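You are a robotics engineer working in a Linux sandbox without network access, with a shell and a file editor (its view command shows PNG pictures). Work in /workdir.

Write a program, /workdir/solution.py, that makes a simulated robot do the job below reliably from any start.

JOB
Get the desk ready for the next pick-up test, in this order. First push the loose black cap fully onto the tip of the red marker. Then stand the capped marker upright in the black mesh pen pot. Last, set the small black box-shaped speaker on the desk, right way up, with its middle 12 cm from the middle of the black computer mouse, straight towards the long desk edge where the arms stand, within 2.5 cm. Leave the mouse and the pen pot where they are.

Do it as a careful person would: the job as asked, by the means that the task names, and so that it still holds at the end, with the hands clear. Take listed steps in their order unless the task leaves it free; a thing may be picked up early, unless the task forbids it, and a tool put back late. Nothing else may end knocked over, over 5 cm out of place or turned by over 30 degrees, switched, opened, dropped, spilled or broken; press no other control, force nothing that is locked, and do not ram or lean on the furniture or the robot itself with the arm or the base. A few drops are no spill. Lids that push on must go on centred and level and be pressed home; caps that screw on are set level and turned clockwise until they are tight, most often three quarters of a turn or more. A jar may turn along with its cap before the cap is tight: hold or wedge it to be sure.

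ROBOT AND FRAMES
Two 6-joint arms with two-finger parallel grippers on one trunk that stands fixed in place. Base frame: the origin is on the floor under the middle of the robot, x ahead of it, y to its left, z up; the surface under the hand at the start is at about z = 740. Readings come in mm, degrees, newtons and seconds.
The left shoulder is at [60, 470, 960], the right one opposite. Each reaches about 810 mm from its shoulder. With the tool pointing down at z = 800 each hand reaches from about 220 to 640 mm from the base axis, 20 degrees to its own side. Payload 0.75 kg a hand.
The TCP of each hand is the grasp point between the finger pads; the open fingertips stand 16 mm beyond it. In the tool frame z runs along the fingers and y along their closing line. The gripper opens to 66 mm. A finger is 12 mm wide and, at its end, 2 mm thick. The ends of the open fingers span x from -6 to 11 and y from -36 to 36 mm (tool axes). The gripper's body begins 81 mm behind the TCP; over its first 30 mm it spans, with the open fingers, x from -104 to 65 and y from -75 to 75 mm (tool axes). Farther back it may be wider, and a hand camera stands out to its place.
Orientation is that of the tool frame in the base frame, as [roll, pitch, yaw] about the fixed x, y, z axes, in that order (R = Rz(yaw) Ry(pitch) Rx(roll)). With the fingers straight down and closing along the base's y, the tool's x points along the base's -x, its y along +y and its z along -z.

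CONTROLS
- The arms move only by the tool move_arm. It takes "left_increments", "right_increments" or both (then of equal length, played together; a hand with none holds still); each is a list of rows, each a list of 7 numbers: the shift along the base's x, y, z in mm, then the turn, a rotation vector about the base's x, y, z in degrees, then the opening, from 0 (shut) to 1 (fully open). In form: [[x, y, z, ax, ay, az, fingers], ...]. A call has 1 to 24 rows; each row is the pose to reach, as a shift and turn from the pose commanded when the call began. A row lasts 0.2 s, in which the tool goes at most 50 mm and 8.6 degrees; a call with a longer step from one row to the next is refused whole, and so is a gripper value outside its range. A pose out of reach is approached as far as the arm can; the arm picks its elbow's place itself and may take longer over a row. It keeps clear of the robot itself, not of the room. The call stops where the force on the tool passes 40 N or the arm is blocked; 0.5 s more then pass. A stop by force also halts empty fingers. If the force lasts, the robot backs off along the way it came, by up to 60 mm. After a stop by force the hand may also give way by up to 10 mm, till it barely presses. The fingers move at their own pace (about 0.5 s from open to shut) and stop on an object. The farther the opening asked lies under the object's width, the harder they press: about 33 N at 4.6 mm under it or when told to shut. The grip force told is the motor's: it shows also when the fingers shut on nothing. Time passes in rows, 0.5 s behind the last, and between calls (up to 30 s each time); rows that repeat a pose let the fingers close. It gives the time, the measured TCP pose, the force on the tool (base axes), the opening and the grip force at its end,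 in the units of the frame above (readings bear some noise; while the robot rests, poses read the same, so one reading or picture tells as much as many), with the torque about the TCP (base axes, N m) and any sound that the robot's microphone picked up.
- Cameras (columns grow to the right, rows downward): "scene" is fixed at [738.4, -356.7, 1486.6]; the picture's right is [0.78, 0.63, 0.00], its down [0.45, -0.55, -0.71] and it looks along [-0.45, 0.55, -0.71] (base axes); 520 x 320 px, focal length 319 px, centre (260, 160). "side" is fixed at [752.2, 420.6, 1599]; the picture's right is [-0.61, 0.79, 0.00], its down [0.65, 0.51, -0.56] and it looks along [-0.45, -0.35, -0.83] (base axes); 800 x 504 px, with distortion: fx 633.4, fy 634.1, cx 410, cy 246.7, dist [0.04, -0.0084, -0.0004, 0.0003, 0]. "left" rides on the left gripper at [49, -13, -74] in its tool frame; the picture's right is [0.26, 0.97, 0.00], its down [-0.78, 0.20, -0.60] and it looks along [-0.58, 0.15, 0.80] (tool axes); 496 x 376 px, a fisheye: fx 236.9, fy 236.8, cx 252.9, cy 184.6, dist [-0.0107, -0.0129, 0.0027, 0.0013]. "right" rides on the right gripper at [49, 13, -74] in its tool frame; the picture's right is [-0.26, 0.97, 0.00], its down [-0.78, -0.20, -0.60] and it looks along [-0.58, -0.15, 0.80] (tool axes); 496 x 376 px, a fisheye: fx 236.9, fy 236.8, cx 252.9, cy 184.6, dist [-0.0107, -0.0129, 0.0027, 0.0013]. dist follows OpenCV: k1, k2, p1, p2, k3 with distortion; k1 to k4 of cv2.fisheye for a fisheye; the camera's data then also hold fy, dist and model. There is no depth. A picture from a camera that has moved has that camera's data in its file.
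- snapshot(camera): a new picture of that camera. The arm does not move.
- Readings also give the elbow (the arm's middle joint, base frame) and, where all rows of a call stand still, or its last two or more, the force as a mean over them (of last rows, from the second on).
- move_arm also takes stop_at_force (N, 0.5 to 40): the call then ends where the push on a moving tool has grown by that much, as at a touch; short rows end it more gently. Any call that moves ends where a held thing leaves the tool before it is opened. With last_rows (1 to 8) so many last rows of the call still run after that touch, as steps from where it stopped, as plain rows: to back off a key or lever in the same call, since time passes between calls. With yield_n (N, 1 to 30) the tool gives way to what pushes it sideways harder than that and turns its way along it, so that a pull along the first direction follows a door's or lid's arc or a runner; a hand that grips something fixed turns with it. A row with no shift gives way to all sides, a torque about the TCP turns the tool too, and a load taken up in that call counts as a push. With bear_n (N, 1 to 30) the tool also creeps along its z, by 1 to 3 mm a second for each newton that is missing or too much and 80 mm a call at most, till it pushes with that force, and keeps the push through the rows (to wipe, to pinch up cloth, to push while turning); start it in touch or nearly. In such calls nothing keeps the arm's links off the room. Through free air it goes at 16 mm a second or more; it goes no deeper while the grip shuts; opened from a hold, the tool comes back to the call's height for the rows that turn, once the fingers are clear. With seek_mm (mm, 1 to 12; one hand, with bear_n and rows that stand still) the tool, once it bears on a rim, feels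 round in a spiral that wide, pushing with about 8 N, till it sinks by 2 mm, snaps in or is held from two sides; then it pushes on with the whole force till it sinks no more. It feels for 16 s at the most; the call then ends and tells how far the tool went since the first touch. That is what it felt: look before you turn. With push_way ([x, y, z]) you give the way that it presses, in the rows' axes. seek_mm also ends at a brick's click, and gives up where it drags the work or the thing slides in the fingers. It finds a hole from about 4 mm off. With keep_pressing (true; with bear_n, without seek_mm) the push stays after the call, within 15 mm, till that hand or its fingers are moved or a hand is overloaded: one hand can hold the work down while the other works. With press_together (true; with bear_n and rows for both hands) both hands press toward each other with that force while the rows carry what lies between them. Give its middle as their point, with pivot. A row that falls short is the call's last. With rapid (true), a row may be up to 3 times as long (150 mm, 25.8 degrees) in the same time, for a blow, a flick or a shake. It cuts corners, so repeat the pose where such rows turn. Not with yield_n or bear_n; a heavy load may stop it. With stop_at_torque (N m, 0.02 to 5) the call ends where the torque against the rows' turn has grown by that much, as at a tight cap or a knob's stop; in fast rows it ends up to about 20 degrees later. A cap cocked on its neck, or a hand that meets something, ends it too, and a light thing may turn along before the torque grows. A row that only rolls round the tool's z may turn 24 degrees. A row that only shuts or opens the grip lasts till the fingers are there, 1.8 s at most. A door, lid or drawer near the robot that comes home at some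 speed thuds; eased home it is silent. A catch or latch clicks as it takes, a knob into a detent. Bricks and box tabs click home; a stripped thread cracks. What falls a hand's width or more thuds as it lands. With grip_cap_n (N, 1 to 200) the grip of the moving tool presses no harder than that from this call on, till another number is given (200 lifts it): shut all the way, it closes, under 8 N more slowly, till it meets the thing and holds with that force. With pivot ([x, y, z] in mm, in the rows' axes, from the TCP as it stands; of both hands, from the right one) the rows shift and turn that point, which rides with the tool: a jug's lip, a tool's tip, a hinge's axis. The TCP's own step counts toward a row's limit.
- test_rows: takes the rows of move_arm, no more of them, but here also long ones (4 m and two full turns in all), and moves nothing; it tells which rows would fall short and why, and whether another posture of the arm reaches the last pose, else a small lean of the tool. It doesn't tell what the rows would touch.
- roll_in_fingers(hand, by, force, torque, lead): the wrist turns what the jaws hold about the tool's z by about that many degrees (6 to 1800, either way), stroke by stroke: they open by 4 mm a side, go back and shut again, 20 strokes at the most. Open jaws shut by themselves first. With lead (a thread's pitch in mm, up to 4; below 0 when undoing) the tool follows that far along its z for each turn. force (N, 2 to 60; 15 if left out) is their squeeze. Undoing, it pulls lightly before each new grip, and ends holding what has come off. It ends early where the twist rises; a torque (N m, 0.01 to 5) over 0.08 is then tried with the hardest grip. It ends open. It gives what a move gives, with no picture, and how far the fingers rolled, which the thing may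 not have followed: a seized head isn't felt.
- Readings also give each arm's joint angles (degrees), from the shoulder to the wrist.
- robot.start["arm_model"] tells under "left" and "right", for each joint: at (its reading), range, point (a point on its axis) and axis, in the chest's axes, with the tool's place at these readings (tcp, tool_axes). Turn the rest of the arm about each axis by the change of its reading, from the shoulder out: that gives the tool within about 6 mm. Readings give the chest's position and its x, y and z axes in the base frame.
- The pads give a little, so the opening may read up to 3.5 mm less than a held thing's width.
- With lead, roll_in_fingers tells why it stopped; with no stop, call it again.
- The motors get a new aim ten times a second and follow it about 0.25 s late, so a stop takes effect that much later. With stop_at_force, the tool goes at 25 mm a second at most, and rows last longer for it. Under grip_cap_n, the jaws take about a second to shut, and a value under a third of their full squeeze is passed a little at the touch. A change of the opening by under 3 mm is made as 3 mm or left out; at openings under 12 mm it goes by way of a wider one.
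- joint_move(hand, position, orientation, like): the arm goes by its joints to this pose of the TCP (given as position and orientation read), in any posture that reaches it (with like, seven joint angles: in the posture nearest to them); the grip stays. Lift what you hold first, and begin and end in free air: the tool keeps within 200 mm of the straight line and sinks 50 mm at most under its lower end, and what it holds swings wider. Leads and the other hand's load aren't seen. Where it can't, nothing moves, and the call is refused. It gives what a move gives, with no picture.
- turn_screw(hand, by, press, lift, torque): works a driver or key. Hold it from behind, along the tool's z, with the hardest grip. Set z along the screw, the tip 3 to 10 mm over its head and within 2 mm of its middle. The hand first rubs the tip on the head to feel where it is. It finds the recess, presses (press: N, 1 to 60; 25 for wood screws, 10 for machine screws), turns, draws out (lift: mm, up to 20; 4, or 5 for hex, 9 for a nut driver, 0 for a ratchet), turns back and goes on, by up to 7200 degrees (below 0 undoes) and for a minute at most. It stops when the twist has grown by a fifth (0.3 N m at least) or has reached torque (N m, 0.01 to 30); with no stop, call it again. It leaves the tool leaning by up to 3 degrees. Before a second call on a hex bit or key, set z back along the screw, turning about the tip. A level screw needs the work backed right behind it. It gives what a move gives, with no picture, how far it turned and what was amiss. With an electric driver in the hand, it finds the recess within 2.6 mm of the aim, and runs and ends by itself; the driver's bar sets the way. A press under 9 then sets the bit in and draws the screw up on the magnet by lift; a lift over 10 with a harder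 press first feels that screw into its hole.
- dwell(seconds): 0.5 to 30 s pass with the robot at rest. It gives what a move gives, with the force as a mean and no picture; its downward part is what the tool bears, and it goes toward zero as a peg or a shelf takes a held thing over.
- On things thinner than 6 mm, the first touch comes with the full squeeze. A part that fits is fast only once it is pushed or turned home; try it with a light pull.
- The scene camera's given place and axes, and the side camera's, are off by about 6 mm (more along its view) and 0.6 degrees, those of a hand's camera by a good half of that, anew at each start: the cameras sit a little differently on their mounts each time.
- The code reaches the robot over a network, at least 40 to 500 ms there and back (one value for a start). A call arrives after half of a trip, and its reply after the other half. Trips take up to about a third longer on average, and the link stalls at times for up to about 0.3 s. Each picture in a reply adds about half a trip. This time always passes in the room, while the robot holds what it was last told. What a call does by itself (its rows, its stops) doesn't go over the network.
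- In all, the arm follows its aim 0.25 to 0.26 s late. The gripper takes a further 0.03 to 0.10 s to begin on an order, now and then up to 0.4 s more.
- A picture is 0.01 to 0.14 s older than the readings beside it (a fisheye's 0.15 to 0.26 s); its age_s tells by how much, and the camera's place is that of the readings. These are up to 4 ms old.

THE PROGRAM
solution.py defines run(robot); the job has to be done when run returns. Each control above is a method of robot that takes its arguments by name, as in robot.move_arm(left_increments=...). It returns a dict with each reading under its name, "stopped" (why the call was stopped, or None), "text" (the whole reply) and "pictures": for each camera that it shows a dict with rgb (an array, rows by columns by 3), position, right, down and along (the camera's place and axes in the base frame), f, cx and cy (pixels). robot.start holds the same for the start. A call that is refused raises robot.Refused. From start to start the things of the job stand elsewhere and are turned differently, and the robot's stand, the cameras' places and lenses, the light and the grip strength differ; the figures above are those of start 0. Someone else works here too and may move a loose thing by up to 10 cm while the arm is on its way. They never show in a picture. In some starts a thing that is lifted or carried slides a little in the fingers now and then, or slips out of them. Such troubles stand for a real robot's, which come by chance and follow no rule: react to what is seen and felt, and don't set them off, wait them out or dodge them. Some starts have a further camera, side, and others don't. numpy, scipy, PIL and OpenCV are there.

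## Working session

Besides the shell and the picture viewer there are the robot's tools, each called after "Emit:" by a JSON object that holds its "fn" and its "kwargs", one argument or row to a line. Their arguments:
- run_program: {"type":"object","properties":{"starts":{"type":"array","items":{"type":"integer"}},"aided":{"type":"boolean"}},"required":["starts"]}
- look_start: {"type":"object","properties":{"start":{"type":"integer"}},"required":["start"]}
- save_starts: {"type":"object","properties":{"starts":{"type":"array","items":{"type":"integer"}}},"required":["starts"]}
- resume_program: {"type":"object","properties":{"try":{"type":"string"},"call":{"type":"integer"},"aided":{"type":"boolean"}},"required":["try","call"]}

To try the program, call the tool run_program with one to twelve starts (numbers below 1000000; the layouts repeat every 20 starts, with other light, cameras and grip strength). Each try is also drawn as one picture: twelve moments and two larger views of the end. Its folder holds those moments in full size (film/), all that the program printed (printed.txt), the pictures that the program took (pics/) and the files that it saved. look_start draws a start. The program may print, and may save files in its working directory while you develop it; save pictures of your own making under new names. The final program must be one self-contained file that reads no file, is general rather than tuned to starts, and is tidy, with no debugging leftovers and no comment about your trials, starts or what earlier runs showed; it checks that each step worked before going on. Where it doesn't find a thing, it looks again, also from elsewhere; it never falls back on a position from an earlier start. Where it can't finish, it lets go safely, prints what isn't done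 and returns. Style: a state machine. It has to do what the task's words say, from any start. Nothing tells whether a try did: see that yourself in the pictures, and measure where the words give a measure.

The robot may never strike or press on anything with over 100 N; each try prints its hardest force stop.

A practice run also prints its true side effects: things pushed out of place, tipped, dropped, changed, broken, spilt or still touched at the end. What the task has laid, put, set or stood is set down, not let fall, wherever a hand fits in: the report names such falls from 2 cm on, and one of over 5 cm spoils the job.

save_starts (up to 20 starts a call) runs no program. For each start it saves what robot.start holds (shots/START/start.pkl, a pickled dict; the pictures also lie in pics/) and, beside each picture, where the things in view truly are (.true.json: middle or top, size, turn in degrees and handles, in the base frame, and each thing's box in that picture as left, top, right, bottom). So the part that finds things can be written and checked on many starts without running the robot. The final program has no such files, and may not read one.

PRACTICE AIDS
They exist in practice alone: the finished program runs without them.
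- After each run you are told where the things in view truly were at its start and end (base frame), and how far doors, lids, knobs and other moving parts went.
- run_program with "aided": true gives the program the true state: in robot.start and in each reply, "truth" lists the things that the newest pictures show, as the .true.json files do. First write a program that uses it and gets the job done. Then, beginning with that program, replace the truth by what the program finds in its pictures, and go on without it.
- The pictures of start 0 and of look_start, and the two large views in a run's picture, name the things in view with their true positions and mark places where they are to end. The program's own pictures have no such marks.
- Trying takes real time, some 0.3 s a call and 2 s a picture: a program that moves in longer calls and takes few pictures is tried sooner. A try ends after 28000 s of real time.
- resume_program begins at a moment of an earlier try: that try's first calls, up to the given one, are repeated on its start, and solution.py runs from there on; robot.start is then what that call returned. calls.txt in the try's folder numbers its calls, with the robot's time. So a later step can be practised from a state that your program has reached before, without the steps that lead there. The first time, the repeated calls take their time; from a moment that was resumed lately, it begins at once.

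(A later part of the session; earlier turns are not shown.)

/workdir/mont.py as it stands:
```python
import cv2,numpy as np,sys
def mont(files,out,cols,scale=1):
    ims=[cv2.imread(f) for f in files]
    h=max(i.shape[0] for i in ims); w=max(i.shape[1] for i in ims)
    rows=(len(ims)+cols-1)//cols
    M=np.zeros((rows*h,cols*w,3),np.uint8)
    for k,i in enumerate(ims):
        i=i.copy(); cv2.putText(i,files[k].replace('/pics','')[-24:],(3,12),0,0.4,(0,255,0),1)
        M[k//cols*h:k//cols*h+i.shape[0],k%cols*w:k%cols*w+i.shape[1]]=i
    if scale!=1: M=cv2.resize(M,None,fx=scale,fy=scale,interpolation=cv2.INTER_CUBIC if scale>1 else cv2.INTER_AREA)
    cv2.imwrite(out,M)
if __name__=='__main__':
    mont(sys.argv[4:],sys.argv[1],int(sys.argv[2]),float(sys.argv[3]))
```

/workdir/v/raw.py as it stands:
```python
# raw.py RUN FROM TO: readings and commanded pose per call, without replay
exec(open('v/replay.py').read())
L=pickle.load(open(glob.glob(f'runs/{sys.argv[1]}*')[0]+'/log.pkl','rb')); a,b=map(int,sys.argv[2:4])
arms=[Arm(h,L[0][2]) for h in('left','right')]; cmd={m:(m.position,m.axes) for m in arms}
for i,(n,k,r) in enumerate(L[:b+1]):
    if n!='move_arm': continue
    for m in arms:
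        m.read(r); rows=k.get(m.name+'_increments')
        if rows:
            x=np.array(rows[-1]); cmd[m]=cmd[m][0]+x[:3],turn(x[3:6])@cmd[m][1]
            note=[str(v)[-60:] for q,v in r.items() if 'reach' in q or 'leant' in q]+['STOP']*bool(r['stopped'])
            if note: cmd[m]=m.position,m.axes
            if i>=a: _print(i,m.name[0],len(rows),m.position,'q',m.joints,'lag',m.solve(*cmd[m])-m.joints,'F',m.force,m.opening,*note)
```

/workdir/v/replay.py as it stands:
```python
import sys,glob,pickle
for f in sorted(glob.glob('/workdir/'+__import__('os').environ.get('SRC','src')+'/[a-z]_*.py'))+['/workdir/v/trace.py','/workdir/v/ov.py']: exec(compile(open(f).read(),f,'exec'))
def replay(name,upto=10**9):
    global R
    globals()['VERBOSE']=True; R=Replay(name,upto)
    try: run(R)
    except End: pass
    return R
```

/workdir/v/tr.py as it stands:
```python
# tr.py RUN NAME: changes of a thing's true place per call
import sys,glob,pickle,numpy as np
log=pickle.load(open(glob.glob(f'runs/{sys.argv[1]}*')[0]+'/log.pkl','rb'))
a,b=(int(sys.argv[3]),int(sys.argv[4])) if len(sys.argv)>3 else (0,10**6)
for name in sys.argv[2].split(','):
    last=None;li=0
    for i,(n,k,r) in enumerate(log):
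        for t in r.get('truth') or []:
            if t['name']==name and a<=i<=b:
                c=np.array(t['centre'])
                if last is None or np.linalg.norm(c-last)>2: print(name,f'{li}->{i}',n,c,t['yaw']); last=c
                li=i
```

```bash
cd /workdir && head -14 runs/048_start97/trace.txt | cut -c1-200; cat v/mont.py; python3 v/tr.py 048_start97 'red marker' 0 90 | cut -c1-100; tail -28 runs/048_start97/calls.txt | tr '\n' ';'
```

```text
[0 0s]    seen mou [ 619. -205.] h183 s0.99 e[ 4. -0.] | pot [285. 132.] h-0 s1.34 e[ 1. -1.] | spe [642.  74.] h106 s1.67 e[ 2. -0.] | mar [416. -51.] h0 s1.80 e[ 3. -1.] | cap [503. -71.] h0 s0.92 e
[0 0s] == take marker right 0.2 (28,) []
[5 12s]    seen mou 0.98 e5 | pot 1.20 e1 | spe 1.77 e3 | mar 1.31 e4 | cap 0.92 e3
[11 31s]    seen mou 0.90 e4 | pot 0.87 e4 | spe 1.78 e3 | mar 1.79 e5 | cap 1.29 e4
[11 31s]    close mar [424. -58.] h-1 s0.91 e[11. -8.] z-3 skew [ 1.1 -6.2  1. ]
[16 42s]    seen mou 0.90 e5 | pot 0.84 e5 | spe 1.77 e4 | mar 1.52 e4 | cap 1.12 e5
[16 42s]    close mar [419. -58.] h-1 s0.98 e[ 6. -8.] z-8 skew [ 1.3 -5.2  1. ]
[22 58s]    touch 5.7 [-3.8, -2.8, 14.7]
[24 61s]    shut right 10.6 24.3
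[25 63s] == take cap left 2.9 (-42,) []
[29 63s]    seen mou 0.91 e5 | pot 0.70 e5 | spe 1.76 e4 | cap 1.35 e5
[35 79s]    seen mou 0.90 e4 | pot 0.85 e2 | spe 1.74 e3 | cap 0.90 e4
[40 92s]    seen mou 1.50 e2 | pot 0.36 e5 | spe 1.28 e3 | cap 1.66 e2
[40 92s]    close cap [508. -69.] h0 s0.98 e[8. 1.] z-2 skew [ 0.6 -3.3 -1.3]
# mont.py RUN call... : the pictures taken at these calls
import sys,cv2,numpy as np,glob,pickle
run=glob.glob(f'/workdir/runs/{sys.argv[1]}*')[0]
log=pickle.load(open(run+'/log.pkl','rb'))
files={c:sorted(glob.glob(f'{run}/pics/*_{c}.png'),key=lambda f:int(f.split('/')[-1].split('_')[0])) for c in('left','right','scene','side')}
at={}
for i,(n,k,r) in enumerate(log):
    for c in (r.get('pictures') or {}): at.setdefault(i,[]).append(files[c].pop(0))
ims=[]
for n in sys.argv[2:]:
    im=cv2.imread(at[int(n)][0]); h=400; im=cv2.resize(im,(int(im.shape[1]*h/im.shape[0]),h)); cv2.putText(im,n,(3,14),0,0.5,(0,255,0),1); ims.append(im)
cv2.imwrite('/workdir/v/a.png',np.hstack(ims))
red marker 0->0 start [413. -50. 746.] -90.0
red marker 24->25 move_arm [413. -52. 766.] -90.0
red marker 29->30 move_arm [ 353. -192.  818.] -180.0
red marker 30->31 move_arm [ 297. -259.  775.] 152.0
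red marker 35->36 move_arm [ 295. -261.  773.] 152.0
red marker 63->64 move_arm [ 295. -263.  771.] 152.0
red marker 68->69 move_arm [302. -50. 845.] 55.0
red marker 69->70 move_arm [349.  23. 839.] 14.0
red marker 74->75 move_arm [349.  23. 845.] 15.0
55 128.7 s move_arm;56 130.9 s move_arm;57 134.4 s move_arm;58 134.7 s snapshot;59 135.4 s snapshot;60 136.1 s snapshot;61 136.6 s snapshot;62 137.1 s snapshot;63 137.6 s snapshot;64 147.6 s move_arm;65 147.9 s snapshot;66 148.4 s snapshot;67 148.9 s snapshot;68 149.4 s snapshot;69 159.9 s move_arm;70 163.8 s move_arm;71 164.1 s snapshot;72 164.6 s snapshot;73 165.1 s snapshot;74 165.6 s snapshot;75 171.8 s move_arm;76 172.9 s move_arm;77 173.2 s snapshot;78 175.0 s move_arm;79 176.2 s move_arm;80 177.2 s move_arm;81 177.5 s snapshot;82 178.0 s snapshot;
```

```bash
cd /workdir && python3 v/mont.py 048_start97 58 77 81 82
```

```text
(no output)
```

View /workdir/v/a.png

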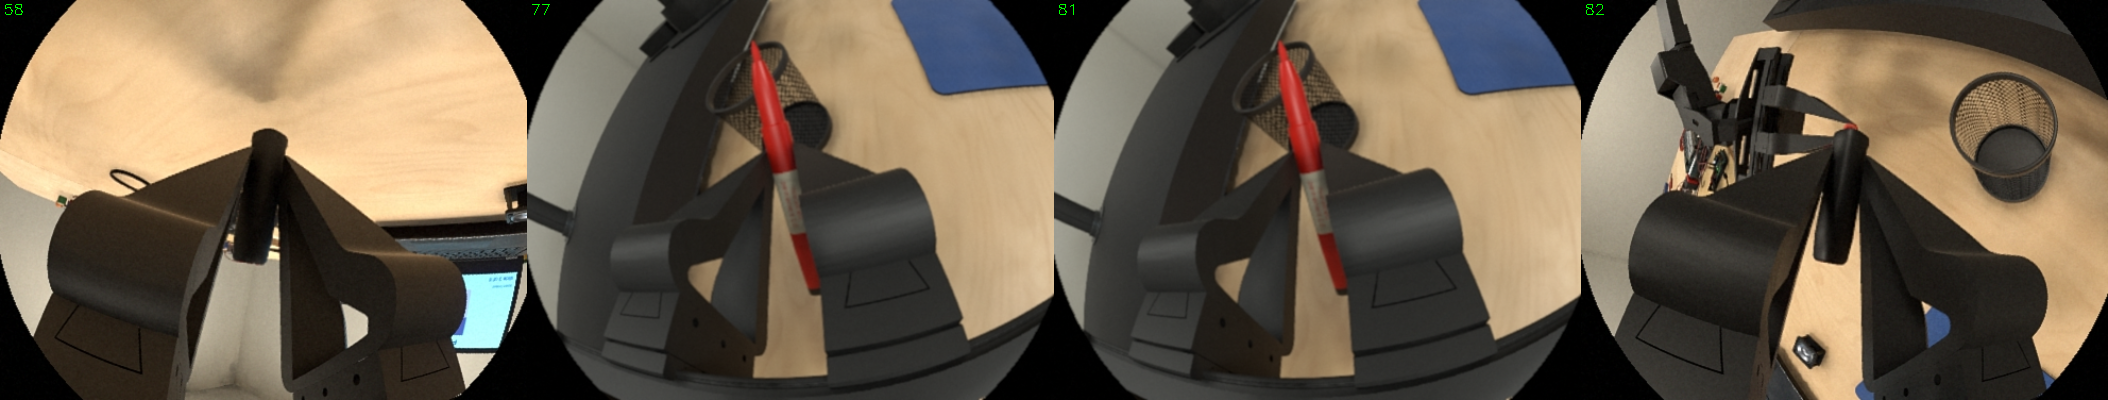

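```bash
cd /workdir && python3 v/raw.py 048_start97 45 58; python3 v/tr.py 048_start97 'red marker cap' 0 90 | cut -c1-100; python3 v/mont.py 048_start97 39 44
```

```text
46 l 9 [495.3 -57.4 792.9] q [-50.1  57.2  57.4  -3.   26.1  -0.5] lag [-0.4  0.9 -1.3  2.3  0.4 -2.2] F [2.1, -1.9, 3.5] 40.0
47 l 5 [498.5 -60.5 787.4] q [-50.   58.5  56.4  -3.6  25.    0.2] lag [-0.1  0.3 -1.1  2.3  0.8 -2. ] F [-0.6, -1.2, 4.5] 40.0
48 l 5 [496.4 -57.3 783.8] q [-49.9  58.5  56.3  -4.1  26.4   1. ] lag [-0.3 -0.3 -0.9  2.8  0.6 -2.6] F [7.8, -9.8, 0.3] 40.0
49 l 5 [495.1 -57.7 780.9] q [-50.1  58.5  57.2  -2.9  25.   -0. ] lag [-0.4 -0.3 -1.5  2.3  0.9 -2.2] F [9.5, -9.9, -0.9] 40.0
50 l 2 [497.6 -59.  788.7] q [-49.9  58.2  56.2  -4.2  26.2   1. ] lag [-0.2 -2.  -1.9  2.5  0.8 -2.5] F [-1.5, 0.6, -7.7] 40.0
51 l 9 [502.8 -66.4 791.1] q [-50.1  60.   52.4  -2.8  27.7  -0.3] lag [-0.4  0.9 -1.2  2.1  0.2 -2.1] F [-0.4, 2.6, 4.2] 40.0
52 l 5 [502.7 -66.6 777.3] q [-50.   61.6  51.9  -4.   26.6   0.7] lag [-0.1  0.2 -0.8  2.3  0.3 -2.3] F [-9.9, 12.1, 5.2] 40.0
53 l 5 [504.1 -62.9 775. ] q [-49.7  61.6  52.   -3.6  27.1   0.7] lag [-0.3 -0.5 -0.6  2.7  0.6 -2.9] F [6.8, -8.7, -0.7] 40.0
54 l 5 [501.7 -67.2 777.8] q [-50.2  61.7  51.3  -3.1  27.6  -0.4] lag [-0.4 -0.6  0.4  2.3 -0.3 -2.2] F [-1.7, 1.7, 1.3] 40.0
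55 l 5 [498.5 -60.9 766. ] q [-49.9  61.6  53.7  -4.   26.    0.7] lag [-0.2 -0.5 -1.   2.5  0.7 -2.4] F [8.5, -10.8, -1.2] 40.0
56 l 6 [499.  -60.1 765.4] q [-49.9  61.7  53.5  -3.9  26.3   0.8] lag [-0.2 -0.6 -0.8  2.4  0.4 -2.5] F [-6.4, 6.7, 0.6] 12.3
57 l 13 [498.  -55.1 782.9] q [-49.6  59.   54.9  -4.   28.6   1. ] lag [-0.4  0.  -1.8  3.2  1.  -3.2] F [1.2, -3.4, -1.7] 12.1
red marker cap 0->0 start [500. -70. 765.] -90.0
red marker cap 56->57 move_arm [500. -64. 782.] -89.0
red marker cap 63->64 move_arm [380. 174. 974.] -56.0
red marker cap 69->70 move_arm [378. 175. 975.] -56.0
red marker cap 77->78 move_arm [378. 131. 936.] -56.0
red marker cap 78->79 move_arm [375. 130. 931.] -55.0
```

View /workdir/v/a.png

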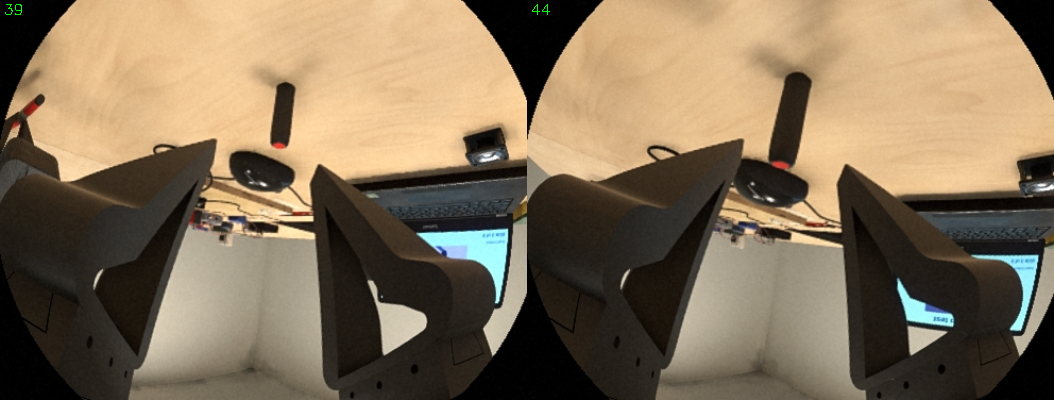

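```bash
cd /workdir && grep -n "take\|!!\|touch\|in_fing" runs/048_start100/trace.txt | cut -c1-190 | head -60
```

```text
2:[0 0s] == take marker right 3.9 (28,) []
7:!! fetch_parts: moved meanwhile: marker
12:[28 68s] == take marker left 7.4 (0, 15, -15, 30, -30, -42) ['right']
18:[50 120s]    touch 3.2 [-2.7, 1.1, 8.5]
23:[63 133s]    in_fingers [(1.0, array([-0.5, -0.3, -2.3, -1.2, -0.5])), (1.0, array([-0.6, -0.4, -2.6, -1.5, -0.5]))]
24:[72 153s]    touch -2.1 [-4.8, 6.9, 10.2]
29:[90 184s] == take marker right 0.3 (21,) []
35:[111 232s]    touch 4.5 [-6.2, -6.5, 17.8]
37:[114 236s] == take cap left 1.1 (-35,) []
46:[141 281s]    in_fingers [(0.52, array([-1.7,  0. ,  1.1, -2.7, -0.1])), (0.62, array([28.9,  1. ,  1.9, 52.2, -1.4]))]
51:[157 302s]    in_fingers [(0.76, array([ 2.5, -0.2, -0.1, -3. , -1. ])), (0.51, array([-1.4, -0.7, -2.5, 16.9, -2.7]))]
52:!! pass_on: the left hand has not met the desk
61:[194 358s]    in_fingers [(0.76, array([ 1.6, -0. , -0.2, -0.4, -0.5])), (0.68, array([-1. , -0.1,  6.5, 27.9, -2.2]))]
62:!! pass_on: the left hand has not met the desk
73:[244 437s]    in_fingers [(0.76, array([ 1.4,  0. , -0. , -0.2, -0.3])), (0.76, array([ 2.3,  0.1, -0.2, -0.7, -0.9]))]
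74:!! pass_on: the left hand has not met the desk
85:[291 513s]    in_fingers [(0.75, array([ 1.2,  0. ,  0. , -0.1, -0.2])), (0.7, array([-1. ,  0.2,  4.5, 18.5, -1.5]))]
86:!! pass_on: the left hand has not met the desk
97:[338 587s]    in_fingers [(0.75, array([ 1.1,  0. ,  0.2,  0.4, -0.1])), (0.7, array([-2.3,  0.1,  5.9, 21.6, -1.4]))]
98:!! pass_on: the left hand has not met the desk
109:[386 658s]    in_fingers [(0.75, array([ 0.5, -0. ,  0. , -0. , -0.1])), (0.75, array([ 0.2,  0. , -0.2, -0.7, -0.4]))]
110:!! pass_on: the left hand has not met the desk
121:[434 728s]    in_fingers [(0.75, array([-0. , -0. , -0.2, -0.5, -0.2])), (0.75, array([-0.1,  0. , -0.2, -0.7, -0.4]))]
122:!! pass_on: the left hand has not met the desk
133:[484 805s]    in_fingers [(0.75, array([ 0. ,  0. , -0. , -0.1, -0.1])), (0.75, array([-0.1,  0.1, -0.1, -0.4, -0.3]))]
134:!! pass_on: the left hand has not met the desk
145:[534 882s]    in_fingers [(0.75, array([ 0.2,  0. , -0. , -0. , -0.1])), (0.75, array([ 0.2,  0. , -0.1, -0.3, -0.3]))]
146:!! pass_on: the left hand has not met the desk
157:[584 959s]    in_fingers [(0.75, array([ 0.1,  0. , -0. , -0. , -0.1])), (0.75, array([-0. ,  0. , -0.1, -0.3, -0.3]))]
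158:[594 976s]    touch -15.1 [4.0, -2.8, 4.6]
164:[611 995s] == take cap left 1.1 (34,) []
173:[635 1043s]    touch -0.6 [-22.5, 9.4, 9.4]
176:[639 1047s]    in_fingers [(0.82, array([-4.1, -0.4, -1. ,  0.3, -0.5])), (0.73, array([-5.9, -0. ,  0.6, -5. , -0.1]))]
177:[640 1047s]    in_fingers [(0.67, array([-1.8,  0.1, -0.4,  2.6,  0.2])), (0.67, array([-1.7,  0.1, -0.1,  3.2,  0.3]))]
196:[701 1118s]    in_fingers [(0.62, array([-0.1, -0. ,  0.7, -1.2,  0.1])), (0.61, array([-0.7, -0.2,  2.3, -3.8, -0.1]))]
200:[714 1144s]    in_fingers [(0.62, array([-0.2, -0.1,  0.4, -1.2, -0.1])), (0.62, array([-0.7, -0.3,  1.9, -3.5, -0.5]))]
205:[731 1167s]    touch -2.6 [4.5, 1.1, 13.0]
211:[749 1192s] == take speaker left 1.6 (-24,) []
217:[771 1230s]    touch -1.0 [-12.8, 7.8, 13.1]
222:[785 1248s]    in_fingers [(0.85, array([-1.1, -0.4,  0.6,  1.6, -0.4])), (0.88, array([-7.9, -0.3, -5.6, 14.4, -0.2]))]
223:[795 1268s]    touch -1.1 [12.9, -18.6, 7.6]
224:[801 1274s]    in_fingers [(0.39, array([ 9.9,  6.1, -1. ,  1.3,  0.8])), (0.85, array([  0.2,  -1.3, -15.6,   1.6,   0.6]))]
230:!! The desk is ready.
231:!! 819 calls, picks ['marker', 'marker', 'cap', 'cap', 'speaker'] pecks 2
```

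```bash
cd /workdir && python3 v/mont.py 048_start100 141 157 194; python3 v/raw.py 048_start100 134 172 | cut -c1-170; python3 v/tr.py 048_start100 'red marker cap' 130 200 | cut -c1-100;  python3 v/tr.py 048_start100 'red marker cap' 584 610 | cut -c1-100
```

```text
134 l 2 [541.5  33.1 792.1] q [-38.7  52.6  65.1 -22.9  30.6  39.9] lag [-0.5 -0.1 -0.9  2.1 -0.1 -1.9] F [-10.7, 10.3, 3.6] 39.5
135 l 2 [539.6  33.3 791. ] q [-38.8  52.7  65.  -22.7  31.2  40.1] lag [-0.4 -0.2 -0.9  2.4  0.4 -2.3] F [-8.7, 5.5, 3.0] 39.5
136 l 9 [541.3  30.4 778.1] q [-39.1  54.8  63.2 -21.6  31.   38.7] lag [-0.4 -0.1 -0.5  1.8 -0.1 -1.8] F [-6.3, 5.8, 4.5] 39.5
137 l 2 [542.4  29.9 779.3] q [-38.8  54.8  63.2 -23.8  30.8  40.7] lag [-0.2 -0.1 -0.6  1.6 -0.5 -1.5] F [-12.4, 8.4, 5.0] 39.5
138 l 2 [543.9  28.  781.5] q [-39.   54.9  62.7 -22.2  30.8  39.6] lag [-0.5 -0.2 -1.1  1.8 -0.5 -2. ] F [-16.7, 15.3, 4.4] 39.5
139 l 6 [544.6  27.1 782.3] q [-39.1  54.9  62.7 -22.2  30.4  39.5] lag [-0.4 -0.1 -1.1  1.7 -0.1 -1.9] F [-7.2, 6.8, 3.4] 11.5
140 l 10 [543.5  26.1 802.4] q [-39.3  52.7  62.8 -20.5  32.3  37.3] lag [-0.3 -2.6 -1.1  1.7  0.3 -1.6] F [-4.4, 3.5, -7.9] 11.5
146 r 9 [ 290.1 -290.7  782.7] q [ 42.3  24.3 118.6  -7.6  57.4 -12.8] lag [ 0.6  2.  -0.1 -1.3 -1.4  1.9] F [2.9, 3.2, 4.9] 10.5
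151 l 24 [457.   62.7 866.2] q [-50.7  41.2  66.4  16.1  62.1  93. ] lag [-0.5 -2.7  1.4  1.9 -1.4 -1.1] F [16.6, -19.5, -2.8] 11.5
152 l 5 [445.7  78.  839.9] q [-52.4  43.7  67.4  21.3  65.7  99.8] lag [-0.2 -0.1  1.   1.3 -1.5 -0.9] F [3.3, -4.2, 4.7] 11.5
158 l 3 [444.7  80.2 817. ] q [-51.2  46.   66.8  18.   65.  102.4] lag [-0.   0.  -0.3  0.7 -1.5 -0.3] F [-13.1, 15.0, 2.0] 11.5
159 l 2 [444.4  78.2 811.5] q [-51.2  46.9  66.2  17.4  64.9 103.4] lag [-0.4 -0.2  0.   1.1 -1.6 -1. ] F [-13.7, 17.3, 3.7] 11.5
160 l 2 [444.6  77.9 807.5] q [-51.2  47.4  66.   17.5  64.6 103.3] lag [-0.4 -0.3  1.1  1.4 -1.9 -1.2] F [-0.3, 1.7, 3.5] 11.5
161 l 2 [444.1  77.7 803.9] q [-51.3  47.7  66.2  17.5  64.2 103.3] lag [-0.4 -0.2  1.1  1.5 -1.9 -1.3] F [1.7, -2.5, 4.4] 11.5
162 l 2 [444.4  77.4 799.9] q [-51.2  48.1  66.2  17.5  63.8 102.9] lag [-0.4 -0.3  1.2  1.6 -1.9 -1.2] F [4.6, -5.3, 4.9] 11.5
163 l 2 [444.2  77.3 795.4] q [-51.3  48.5  66.3  17.6  63.2 102.8] lag [-0.4 -0.3  1.2  1.6 -1.8 -1.2] F [3.9, -4.7, 5.5] 11.5
164 l 2 [444.2  77.6 791.7] q [-51.2  48.8  66.6  17.7  62.6 102.6] lag [-0.4 -0.2  1.   1.6 -1.7 -1.2] F [4.2, -5.5, 4.5] 11.5
165 l 2 [443.8  78.2 787.4] q [-51.2  49.2  66.7  17.7  62.3 102.6] lag [-0.5 -0.2  0.9  1.6 -1.8 -1.3] F [1.1, -1.7, 5.0] 11.5
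166 l 2 [443.6  78.2 783. ] q [-51.3  49.8  66.5  17.8  62.2 102.4] lag [-0.4 -0.4  1.2  1.6 -2.1 -1.3] F [-0.8, 1.4, 4.3] 11.5
167 l 4 [444.2  76.3 818.7] q [-51.2  47.2  64.1  16.7  67.5 104.6] lag [-0.3 -3.1  1.1  1.1 -1.8 -1. ] F [-3.7, 4.2, -8.4] 11.5
172 l 24 [524.3 326.3 862.4] q [-20.3  37.   73.5   7.9  76.7  36.8] lag [-0.2 -1.9  0.2  0.6  0.2 -0.9] F [20.8, -7.8, -3.2] 11.5
red marker cap 0->130 snapshot [550.  30. 765.] -90.0
red marker cap 139->140 move_arm [550.  29. 785.] -87.0
red marker cap 145->146 move_arm [552.  27. 790.] -87.0
red marker cap 150->151 move_arm [470.  71. 850.] 180.0
red marker cap 151->152 move_arm [458.  87. 824.] 160.0
red marker cap 156->157 snapshot [457.  88. 822.] 160.0
red marker cap 157->158 move_arm [457.  89. 801.] 161.0
red marker cap 158->159 move_arm [456.  87. 795.] 161.0
red marker cap 159->160 move_arm [456.  87. 791.] 161.0
red marker cap 160->161 move_arm [456.  87. 788.] 161.0
red marker cap 161->162 move_arm [456.  86. 784.] 161.0
red marker cap 162->163 move_arm [456.  86. 779.] 161.0
red marker cap 163->164 move_arm [456.  86. 776.] 161.0
red marker cap 164->165 move_arm [455.  87. 771.] 161.0
red marker cap 165->166 move_arm [455.  87. 767.] 161.0
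red marker cap 166->167 move_arm [455.  85. 802.] 160.0
red marker cap 171->172 move_arm [517. 337. 846.] -94.0
red marker cap 172->173 move_arm [507. 341. 815.] -96.0
red marker cap 177->178 move_arm [506. 342. 812.] -97.0
red marker cap 187->188 move_arm [501. 166. 817.] 41.0
red marker cap 193->194 snapshot [500. 166. 815.] 42.0
red marker cap 194->195 move_arm [506. 169. 807.] 41.0
red marker cap 195->196 move_arm [504. 167. 805.] 40.0
red marker cap 196->197 move_arm [502. 168. 798.] 40.0
red marker cap 197->198 move_arm [503. 168. 796.] 40.0
red marker cap 198->199 move_arm [503. 167. 792.] 40.0
red marker cap 199->200 move_arm [503. 167. 787.] 40.0
red marker cap 0->584 snapshot [508. 165. 823.] 24.0
red marker cap 584->585 move_arm [508. 167. 808.] 24.0
red marker cap 585->586 move_arm [508. 165. 810.] 23.0
red marker cap 586->587 move_arm [510. 165. 808.] 23.0
red marker cap 587->588 move_arm [510. 165. 804.] 23.0
red marker cap 588->589 move_arm [510. 165. 800.] 23.0
red marker cap 589->590 move_arm [510. 164. 796.] 23.0
red marker cap 590->591 move_arm [510. 165. 792.] 23.0
red marker cap 591->592 move_arm [510. 165. 788.] 23.0
red marker cap 592->593 move_arm [511. 166. 784.] 23.0
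red marker cap 593->594 move_arm [511. 166. 780.] 24.0
red marker cap 594->595 move_arm [508. 166. 780.] 24.0
red marker cap 595->596 move_arm [503. 156. 746.] -29.0
```

View /workdir/v/a.png

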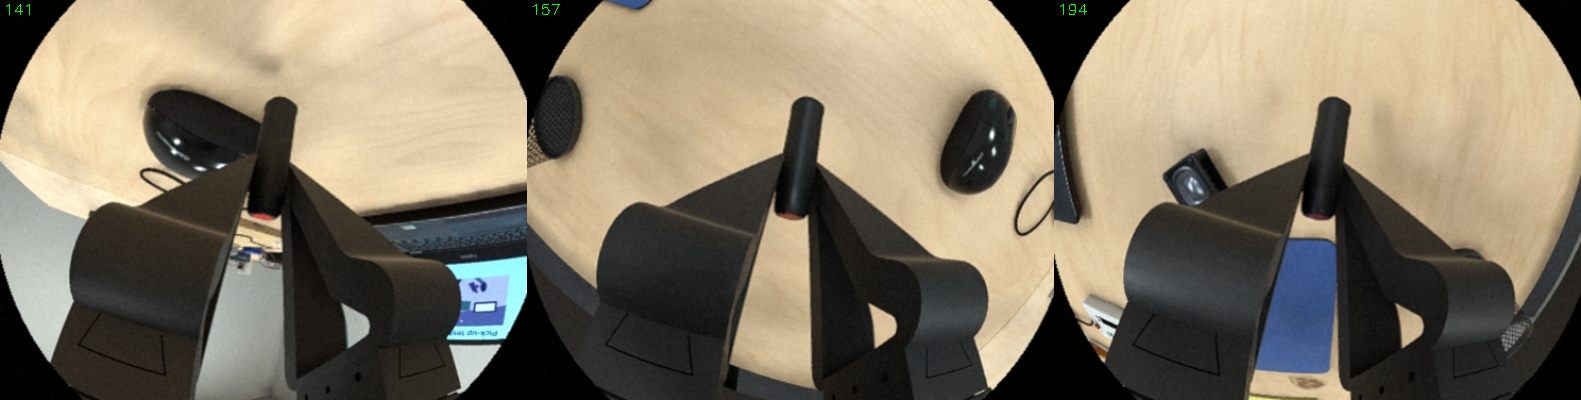

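```bash
cd /workdir && grep -n "==\|!!\|touch\|in_fing\|close" runs/048_start103/trace.txt | cut -c1-190 | sed -n '14,60p'; python3 v/tr.py 048_start103 'pen pot' 0 360 | cut -c1-100
```

```text
29:[82 176s]    in_fingers [(0.84, array([-1.3,  0.1, -1.8,  1.6, -0.5])), (0.88, array([-1.2, -0.4, -5.5, -1.5, -0.1]))]
30:[83 176s]    in_fingers [(0.78, array([ 0.7,  0.6,  0.6, -1.3,  0.2])), (0.74, array([ 0.8,  0.7, -0. , -2.6, -0. ]))]
54:[149 260s]    in_fingers [(0.88, array([-0. , -0.1, -0.6,  0.9, -0.1])), (0.88, array([-0.5, -0.3, -1.8,  1.6, -0.2]))]
55:[149 260s] == stand_marker
58:[161 285s]    in_fingers [(0.84, array([ 0.2,  0. ,  0.4, -0.2, -0.1])), (0.85, array([ 0.3,  0.1,  0.7, -0.5, -0. ]))]
60:[165 285s]    close pot [323. 213.] h0 s0.35 e[-1.  1.] z-1 skew [0.7 1.2 0.7]
62:!! stand_marker: stopped in row 4 (right hand): the force on the tool passed its limit at 40 N (the readings are from after the stop); the commanded pose is now the measured one
63:[170 304s] == recover
64:[170 304s] == survey
68:[185 328s] == stand_marker
70:[192 346s]    in_fingers [(0.81, array([ 0.3, -0.1,  0.8, -0.4, -0.1])), (0.81, array([ 0.7,  0.1,  1.6, -0.9,  0. ]))]
72:[196 346s]    close pot [321. 202.] h0 s0.61 e[ -3. -10.] z-6 skew [-1.1  1.1  0.2]
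74:[204 362s]    close pot [317. 209.] h0 s0.39 e[-7. -3.] z-2 skew [-2.2  3.  -0.2]
75:[211 375s]    touch -2.8 [-2.5, -8.9, 5.3]
76:[214 379s] == survey
81:[228 398s] == take speaker left 11.9 (-10, 5, -24, 20, -35, -43) ['right']
84:[238 418s]    close spe [645.  94.] h82 s0.75 e[ 0. -5.] z0 skew [-2.3  1.6  2. ]
86:[243 425s]    close spe [645.  94.] h85 s0.43 e[-0. -5.] z-0 skew [-2.   2.2  1.2]
87:[252 445s]    touch 3.1 [-7.6, 6.6, 7.3]
89:[255 452s] == pass_on
92:[266 463s]    in_fingers [(0.79, array([-2.7,  0.2, -3.5,  8.6, -0.4])), (0.8, array([-4.7,  0.5, -4.7,  9.8, -1.5]))]
93:[274 476s]    touch 2.2 [-7.8, 18.1, 11.9]
94:[279 480s]    in_fingers [(0.21, array([ 4.6,  1. ,  0.4, -3.4, -0.3])), (0.56, array([ 15.1,   1.3, -17.1,  -6.6,  -3.7]))]
95:[281 483s] == survey
100:[295 502s] == take speaker right 0.1 (-10,) []
103:[305 525s]    close spe [404. -25.] h80 s0.84 e[ 1. -4.] z-2 skew [-1.2  0.2 -0.8]
105:[310 531s]    close spe [403. -21.] h80 s0.85 e[-0. -0.] z-2 skew [ 0.4  0.8 -0.9]
106:[316 543s]    touch 1.1 [-5.0, -8.2, 9.7]
108:[319 547s] == place_speaker
111:[329 553s]    in_fingers [(0.8, array([ 1.1, -0.1, -2.2,  1. , -0. ])), (0.8, array([ 1.2, -0.2, -2.5,  0.8, -0.1]))]
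112:[336 564s]    touch -1.2 [-0.1, -1.5, 8.4]
113:[341 570s]    in_fingers [(0.5, array([-5.7,  6.3, -0.3,  1.1, -0.7])), (0.89, array([  0.2,  -0.3, -18.1,   1.7,  -0.7]))]
114:[343 573s] == survey
119:!! The desk is ready.
120:!! 358 calls, picks ['marker', 'cap', 'speaker', 'speaker'] pecks 6
pen pot 0->0 start [324. 212. 789.] 33.0
pen pot 204->205 move_arm [323. 210. 789.] 34.0
pen pot 207->208 move_arm [322. 208. 789.] 35.0
```

```bash
cd /workdir && python3 v/raw.py 048_start103 158 214 | cut -c1-170; python3 v/tr.py 048_start103 'red marker' 196 214 | cut -c1-100; python3 v/mont.py 048_start103 196 204
```

```text
160 r 21 [226.7  90.6 998.5] q [73.9 23.8 75.2 -1.9 46.6  3.8] lag [ 0.4  0.3 -0.4 -1.4 -0.4  1.3] F [-3.6, -17.7, -2.2] 12.2
166 r 24 [ 296.9  175.3 1037.7] q [70.  40.2 45.8 -0.7 45.9  0.2] lag [ 0.2 -1.1  0.5 -1.7 -0.8  1.6] F [-9.0, -22.8, -8.5] 12.2
167 r 15 [313.4 192.3 987.8] q [69.1 49.2 37.8 -0.4 47.1 -0.6] lag [ 0.2  0.3 -0.4 -1.8  0.   1.6] F [2.6, 9.1, 7.6] 12.2
168 r 2 [316.7 194.8 996.3] q [69.2 49.6 36.  -1.3 47.3  0.1] lag [ 0.5 -0.1 -0.2 -1.8 -0.2  1.4] F [0.6, 3.0, 3.8] 12.2
169 r 2 [315.8 194.5 995.3] q [69.2 49.7 35.7 -1.  47.9 -0.3] lag [ 0.6 -0.3  0.1 -1.4  0.   1.2] F [0.1, 0.8, 2.6] 12.2
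170 r 11 [315.6 195.9 993.8] q [69.2 49.7 36.4 -1.  46.8 -0.4] lag [0. 0. 0. 0. 0. 0.] F [2.6, 4.8, 1.7] 12.2 STOP
175 r 24 [376.1  57.9 993.5] q [59.2 34.2 57.  -0.4 59.7 -0.2] lag [-0.2 -1.1  2.9 -0.1 -1.6 -0.1] F [10.4, 16.1, 3.8] 12.2
176 r 18 [ 328.8 -237.  1015.6] q [40.9 -0.6 99.3  0.1 80.6  0.3] lag [-0.4 -0.5  2.9  0.1 -2.  -0.2] F [12.9, 12.0, 2.1] 12.2
181 l 9 [327.  237.4 992. ] q [-41.    1.1 101.9  -0.1  78.2  -0.5] lag [-0.6  0.1  0.1  1.2 -1.  -0.4] F [-11.6, 9.5, -3.3] 66.1
186 l 9 [ 292.1  394.4 1003. ] q [-18.1 -21.5 122.7   0.1  77.7   0.4] lag [-0.6 -1.3  1.1  1.1 -0.6 -0.5] F [11.7, -5.9, 2.9] 66.1
191 r 9 [312.9  49.7 989.6] q [62.6 23.  78.   5.7 45.3 -9.6] lag [ 0.2  0.8  1.   0.  -1.8 -0.5] F [-8.7, -19.0, -3.2] 12.2
197 r 24 [312.8 174.4 998.4] q [68.4 41.8 50.4  1.1 40.  -2.4] lag [ 0.1 -0.9  1.9 -0.4 -1.5 -0.1] F [-7.0, -20.4, -7.6] 12.2
198 r 4 [311.8 183.4 983.9] q [68.9 44.4 48.2  0.1 39.6 -1.7] lag [ 0.   0.7  1.4  0.1 -1.  -0.1] F [4.5, 7.6, 6.6] 12.2
199 r 2 [312.8 184.  988.3] q [68.8 44.6 47.1  0.6 40.5 -1.6] lag [-0.3  0.5  0.9  0.3 -1.  -0.1] F [-12.8, -30.3, -7.0] 12.2
200 r 4 [313.3 181.7 921.5] q [68.6 46.3 57.2  1.3 28.1 -2.2] lag [-0.2  1.1  0.6 -0.3 -0.3  0.2] F [1.8, 6.8, 5.9] 12.2
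205 r 3 [304.8 176.7 889.9] q [69.6 46.3 64.  -2.8 20.2  0.7] lag [ 0.1  1.3  0.4 -0.2 -0.6 -0. ] F [3.9, 7.9, 4.4] 12.2
206 r 2 [304.6 177.  885.7] q [69.5 46.7 64.2 -2.2 19.5 -0.2] lag [-0.2  1.5  0.2 -0.1 -0.7  0.3] F [1.6, 6.9, 6.5] 12.2
207 r 2 [304.9 177.2 880.3] q [69.5 47.3 64.1 -2.2 19.3  0.1] lag [-0.2  1.3 -0.3 -0.5 -0.9  0.3] F [-9.2, -21.7, 3.9] 12.2
208 r 2 [304.5 177.1 878.2] q [69.5 47.3 64.7 -2.4 18.2 -0. ] lag [ 0.1  1.6  0.  -0.4 -0.4  0.5] F [-0.4, -0.6, 3.6] 12.2
209 r 2 [303.9 177.6 874.7] q [69.5 47.7 64.7 -1.3 17.9 -1. ] lag [ 0.1  1.6 -0.7 -1.6 -0.5  1.6] F [-5.0, -14.2, 4.4] 12.2
210 r 2 [304.1 178.  872.7] q [69.5 47.9 64.7 -1.2 17.6 -1. ] lag [ 0.1  1.7 -0.5 -1.7 -0.7  1.6] F [-4.2, -11.5, 5.2] 12.2
211 r 3 [304.4 179.  872.4] q [69.5 48.1 64.6 -1.6 17.  -0.6] lag [ 0.1  1.9 -0.4 -1.4 -0.6  1.3] F [-2.5, -8.9, 5.3] 12.2
212 r 2 [304.5 177.7 872.2] q [69.5 48.  64.5 -1.7 17.8 -0.7] lag [ 0.1 -0.7 -0.5 -1.2 -0.1  1.3] F [0.1, -3.5, -6.9] 12.2
213 r 2 [304.8 177.3 872.4] q [69.5 47.9 64.6 -2.2 17.9 -0.4] lag [ 0.1 -0.6 -0.5 -0.7 -0.3  0.9] F [-1.0, -6.8, -6.2] 40.3
214 r 5 [289.3 137.9 908.7] q [69.4 36.5 78.3 -1.3 16.2 -1.5] lag [ 0.2 -1.1  0.6 -1.5 -0.9  1.6] F [7.8, 21.7, -5.1] 40.3
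red marker 0->196 snapshot [310.  44. 923.] -118.0
red marker 196->197 move_arm [317. 183. 932.] -117.0
red marker 197->198 move_arm [317. 191. 918.] -117.0
red marker 198->199 move_arm [318. 192. 922.] -117.0
red marker 199->200 move_arm [320. 190. 855.] -118.0
red marker 204->205 move_arm [314. 185. 824.] -118.0
red marker 205->206 move_arm [314. 185. 820.] -117.0
red marker 206->207 move_arm [314. 185. 814.] -118.0
red marker 208->209 move_arm [313. 186. 809.] -117.0
red marker 209->210 move_arm [314. 186. 807.] -117.0
```

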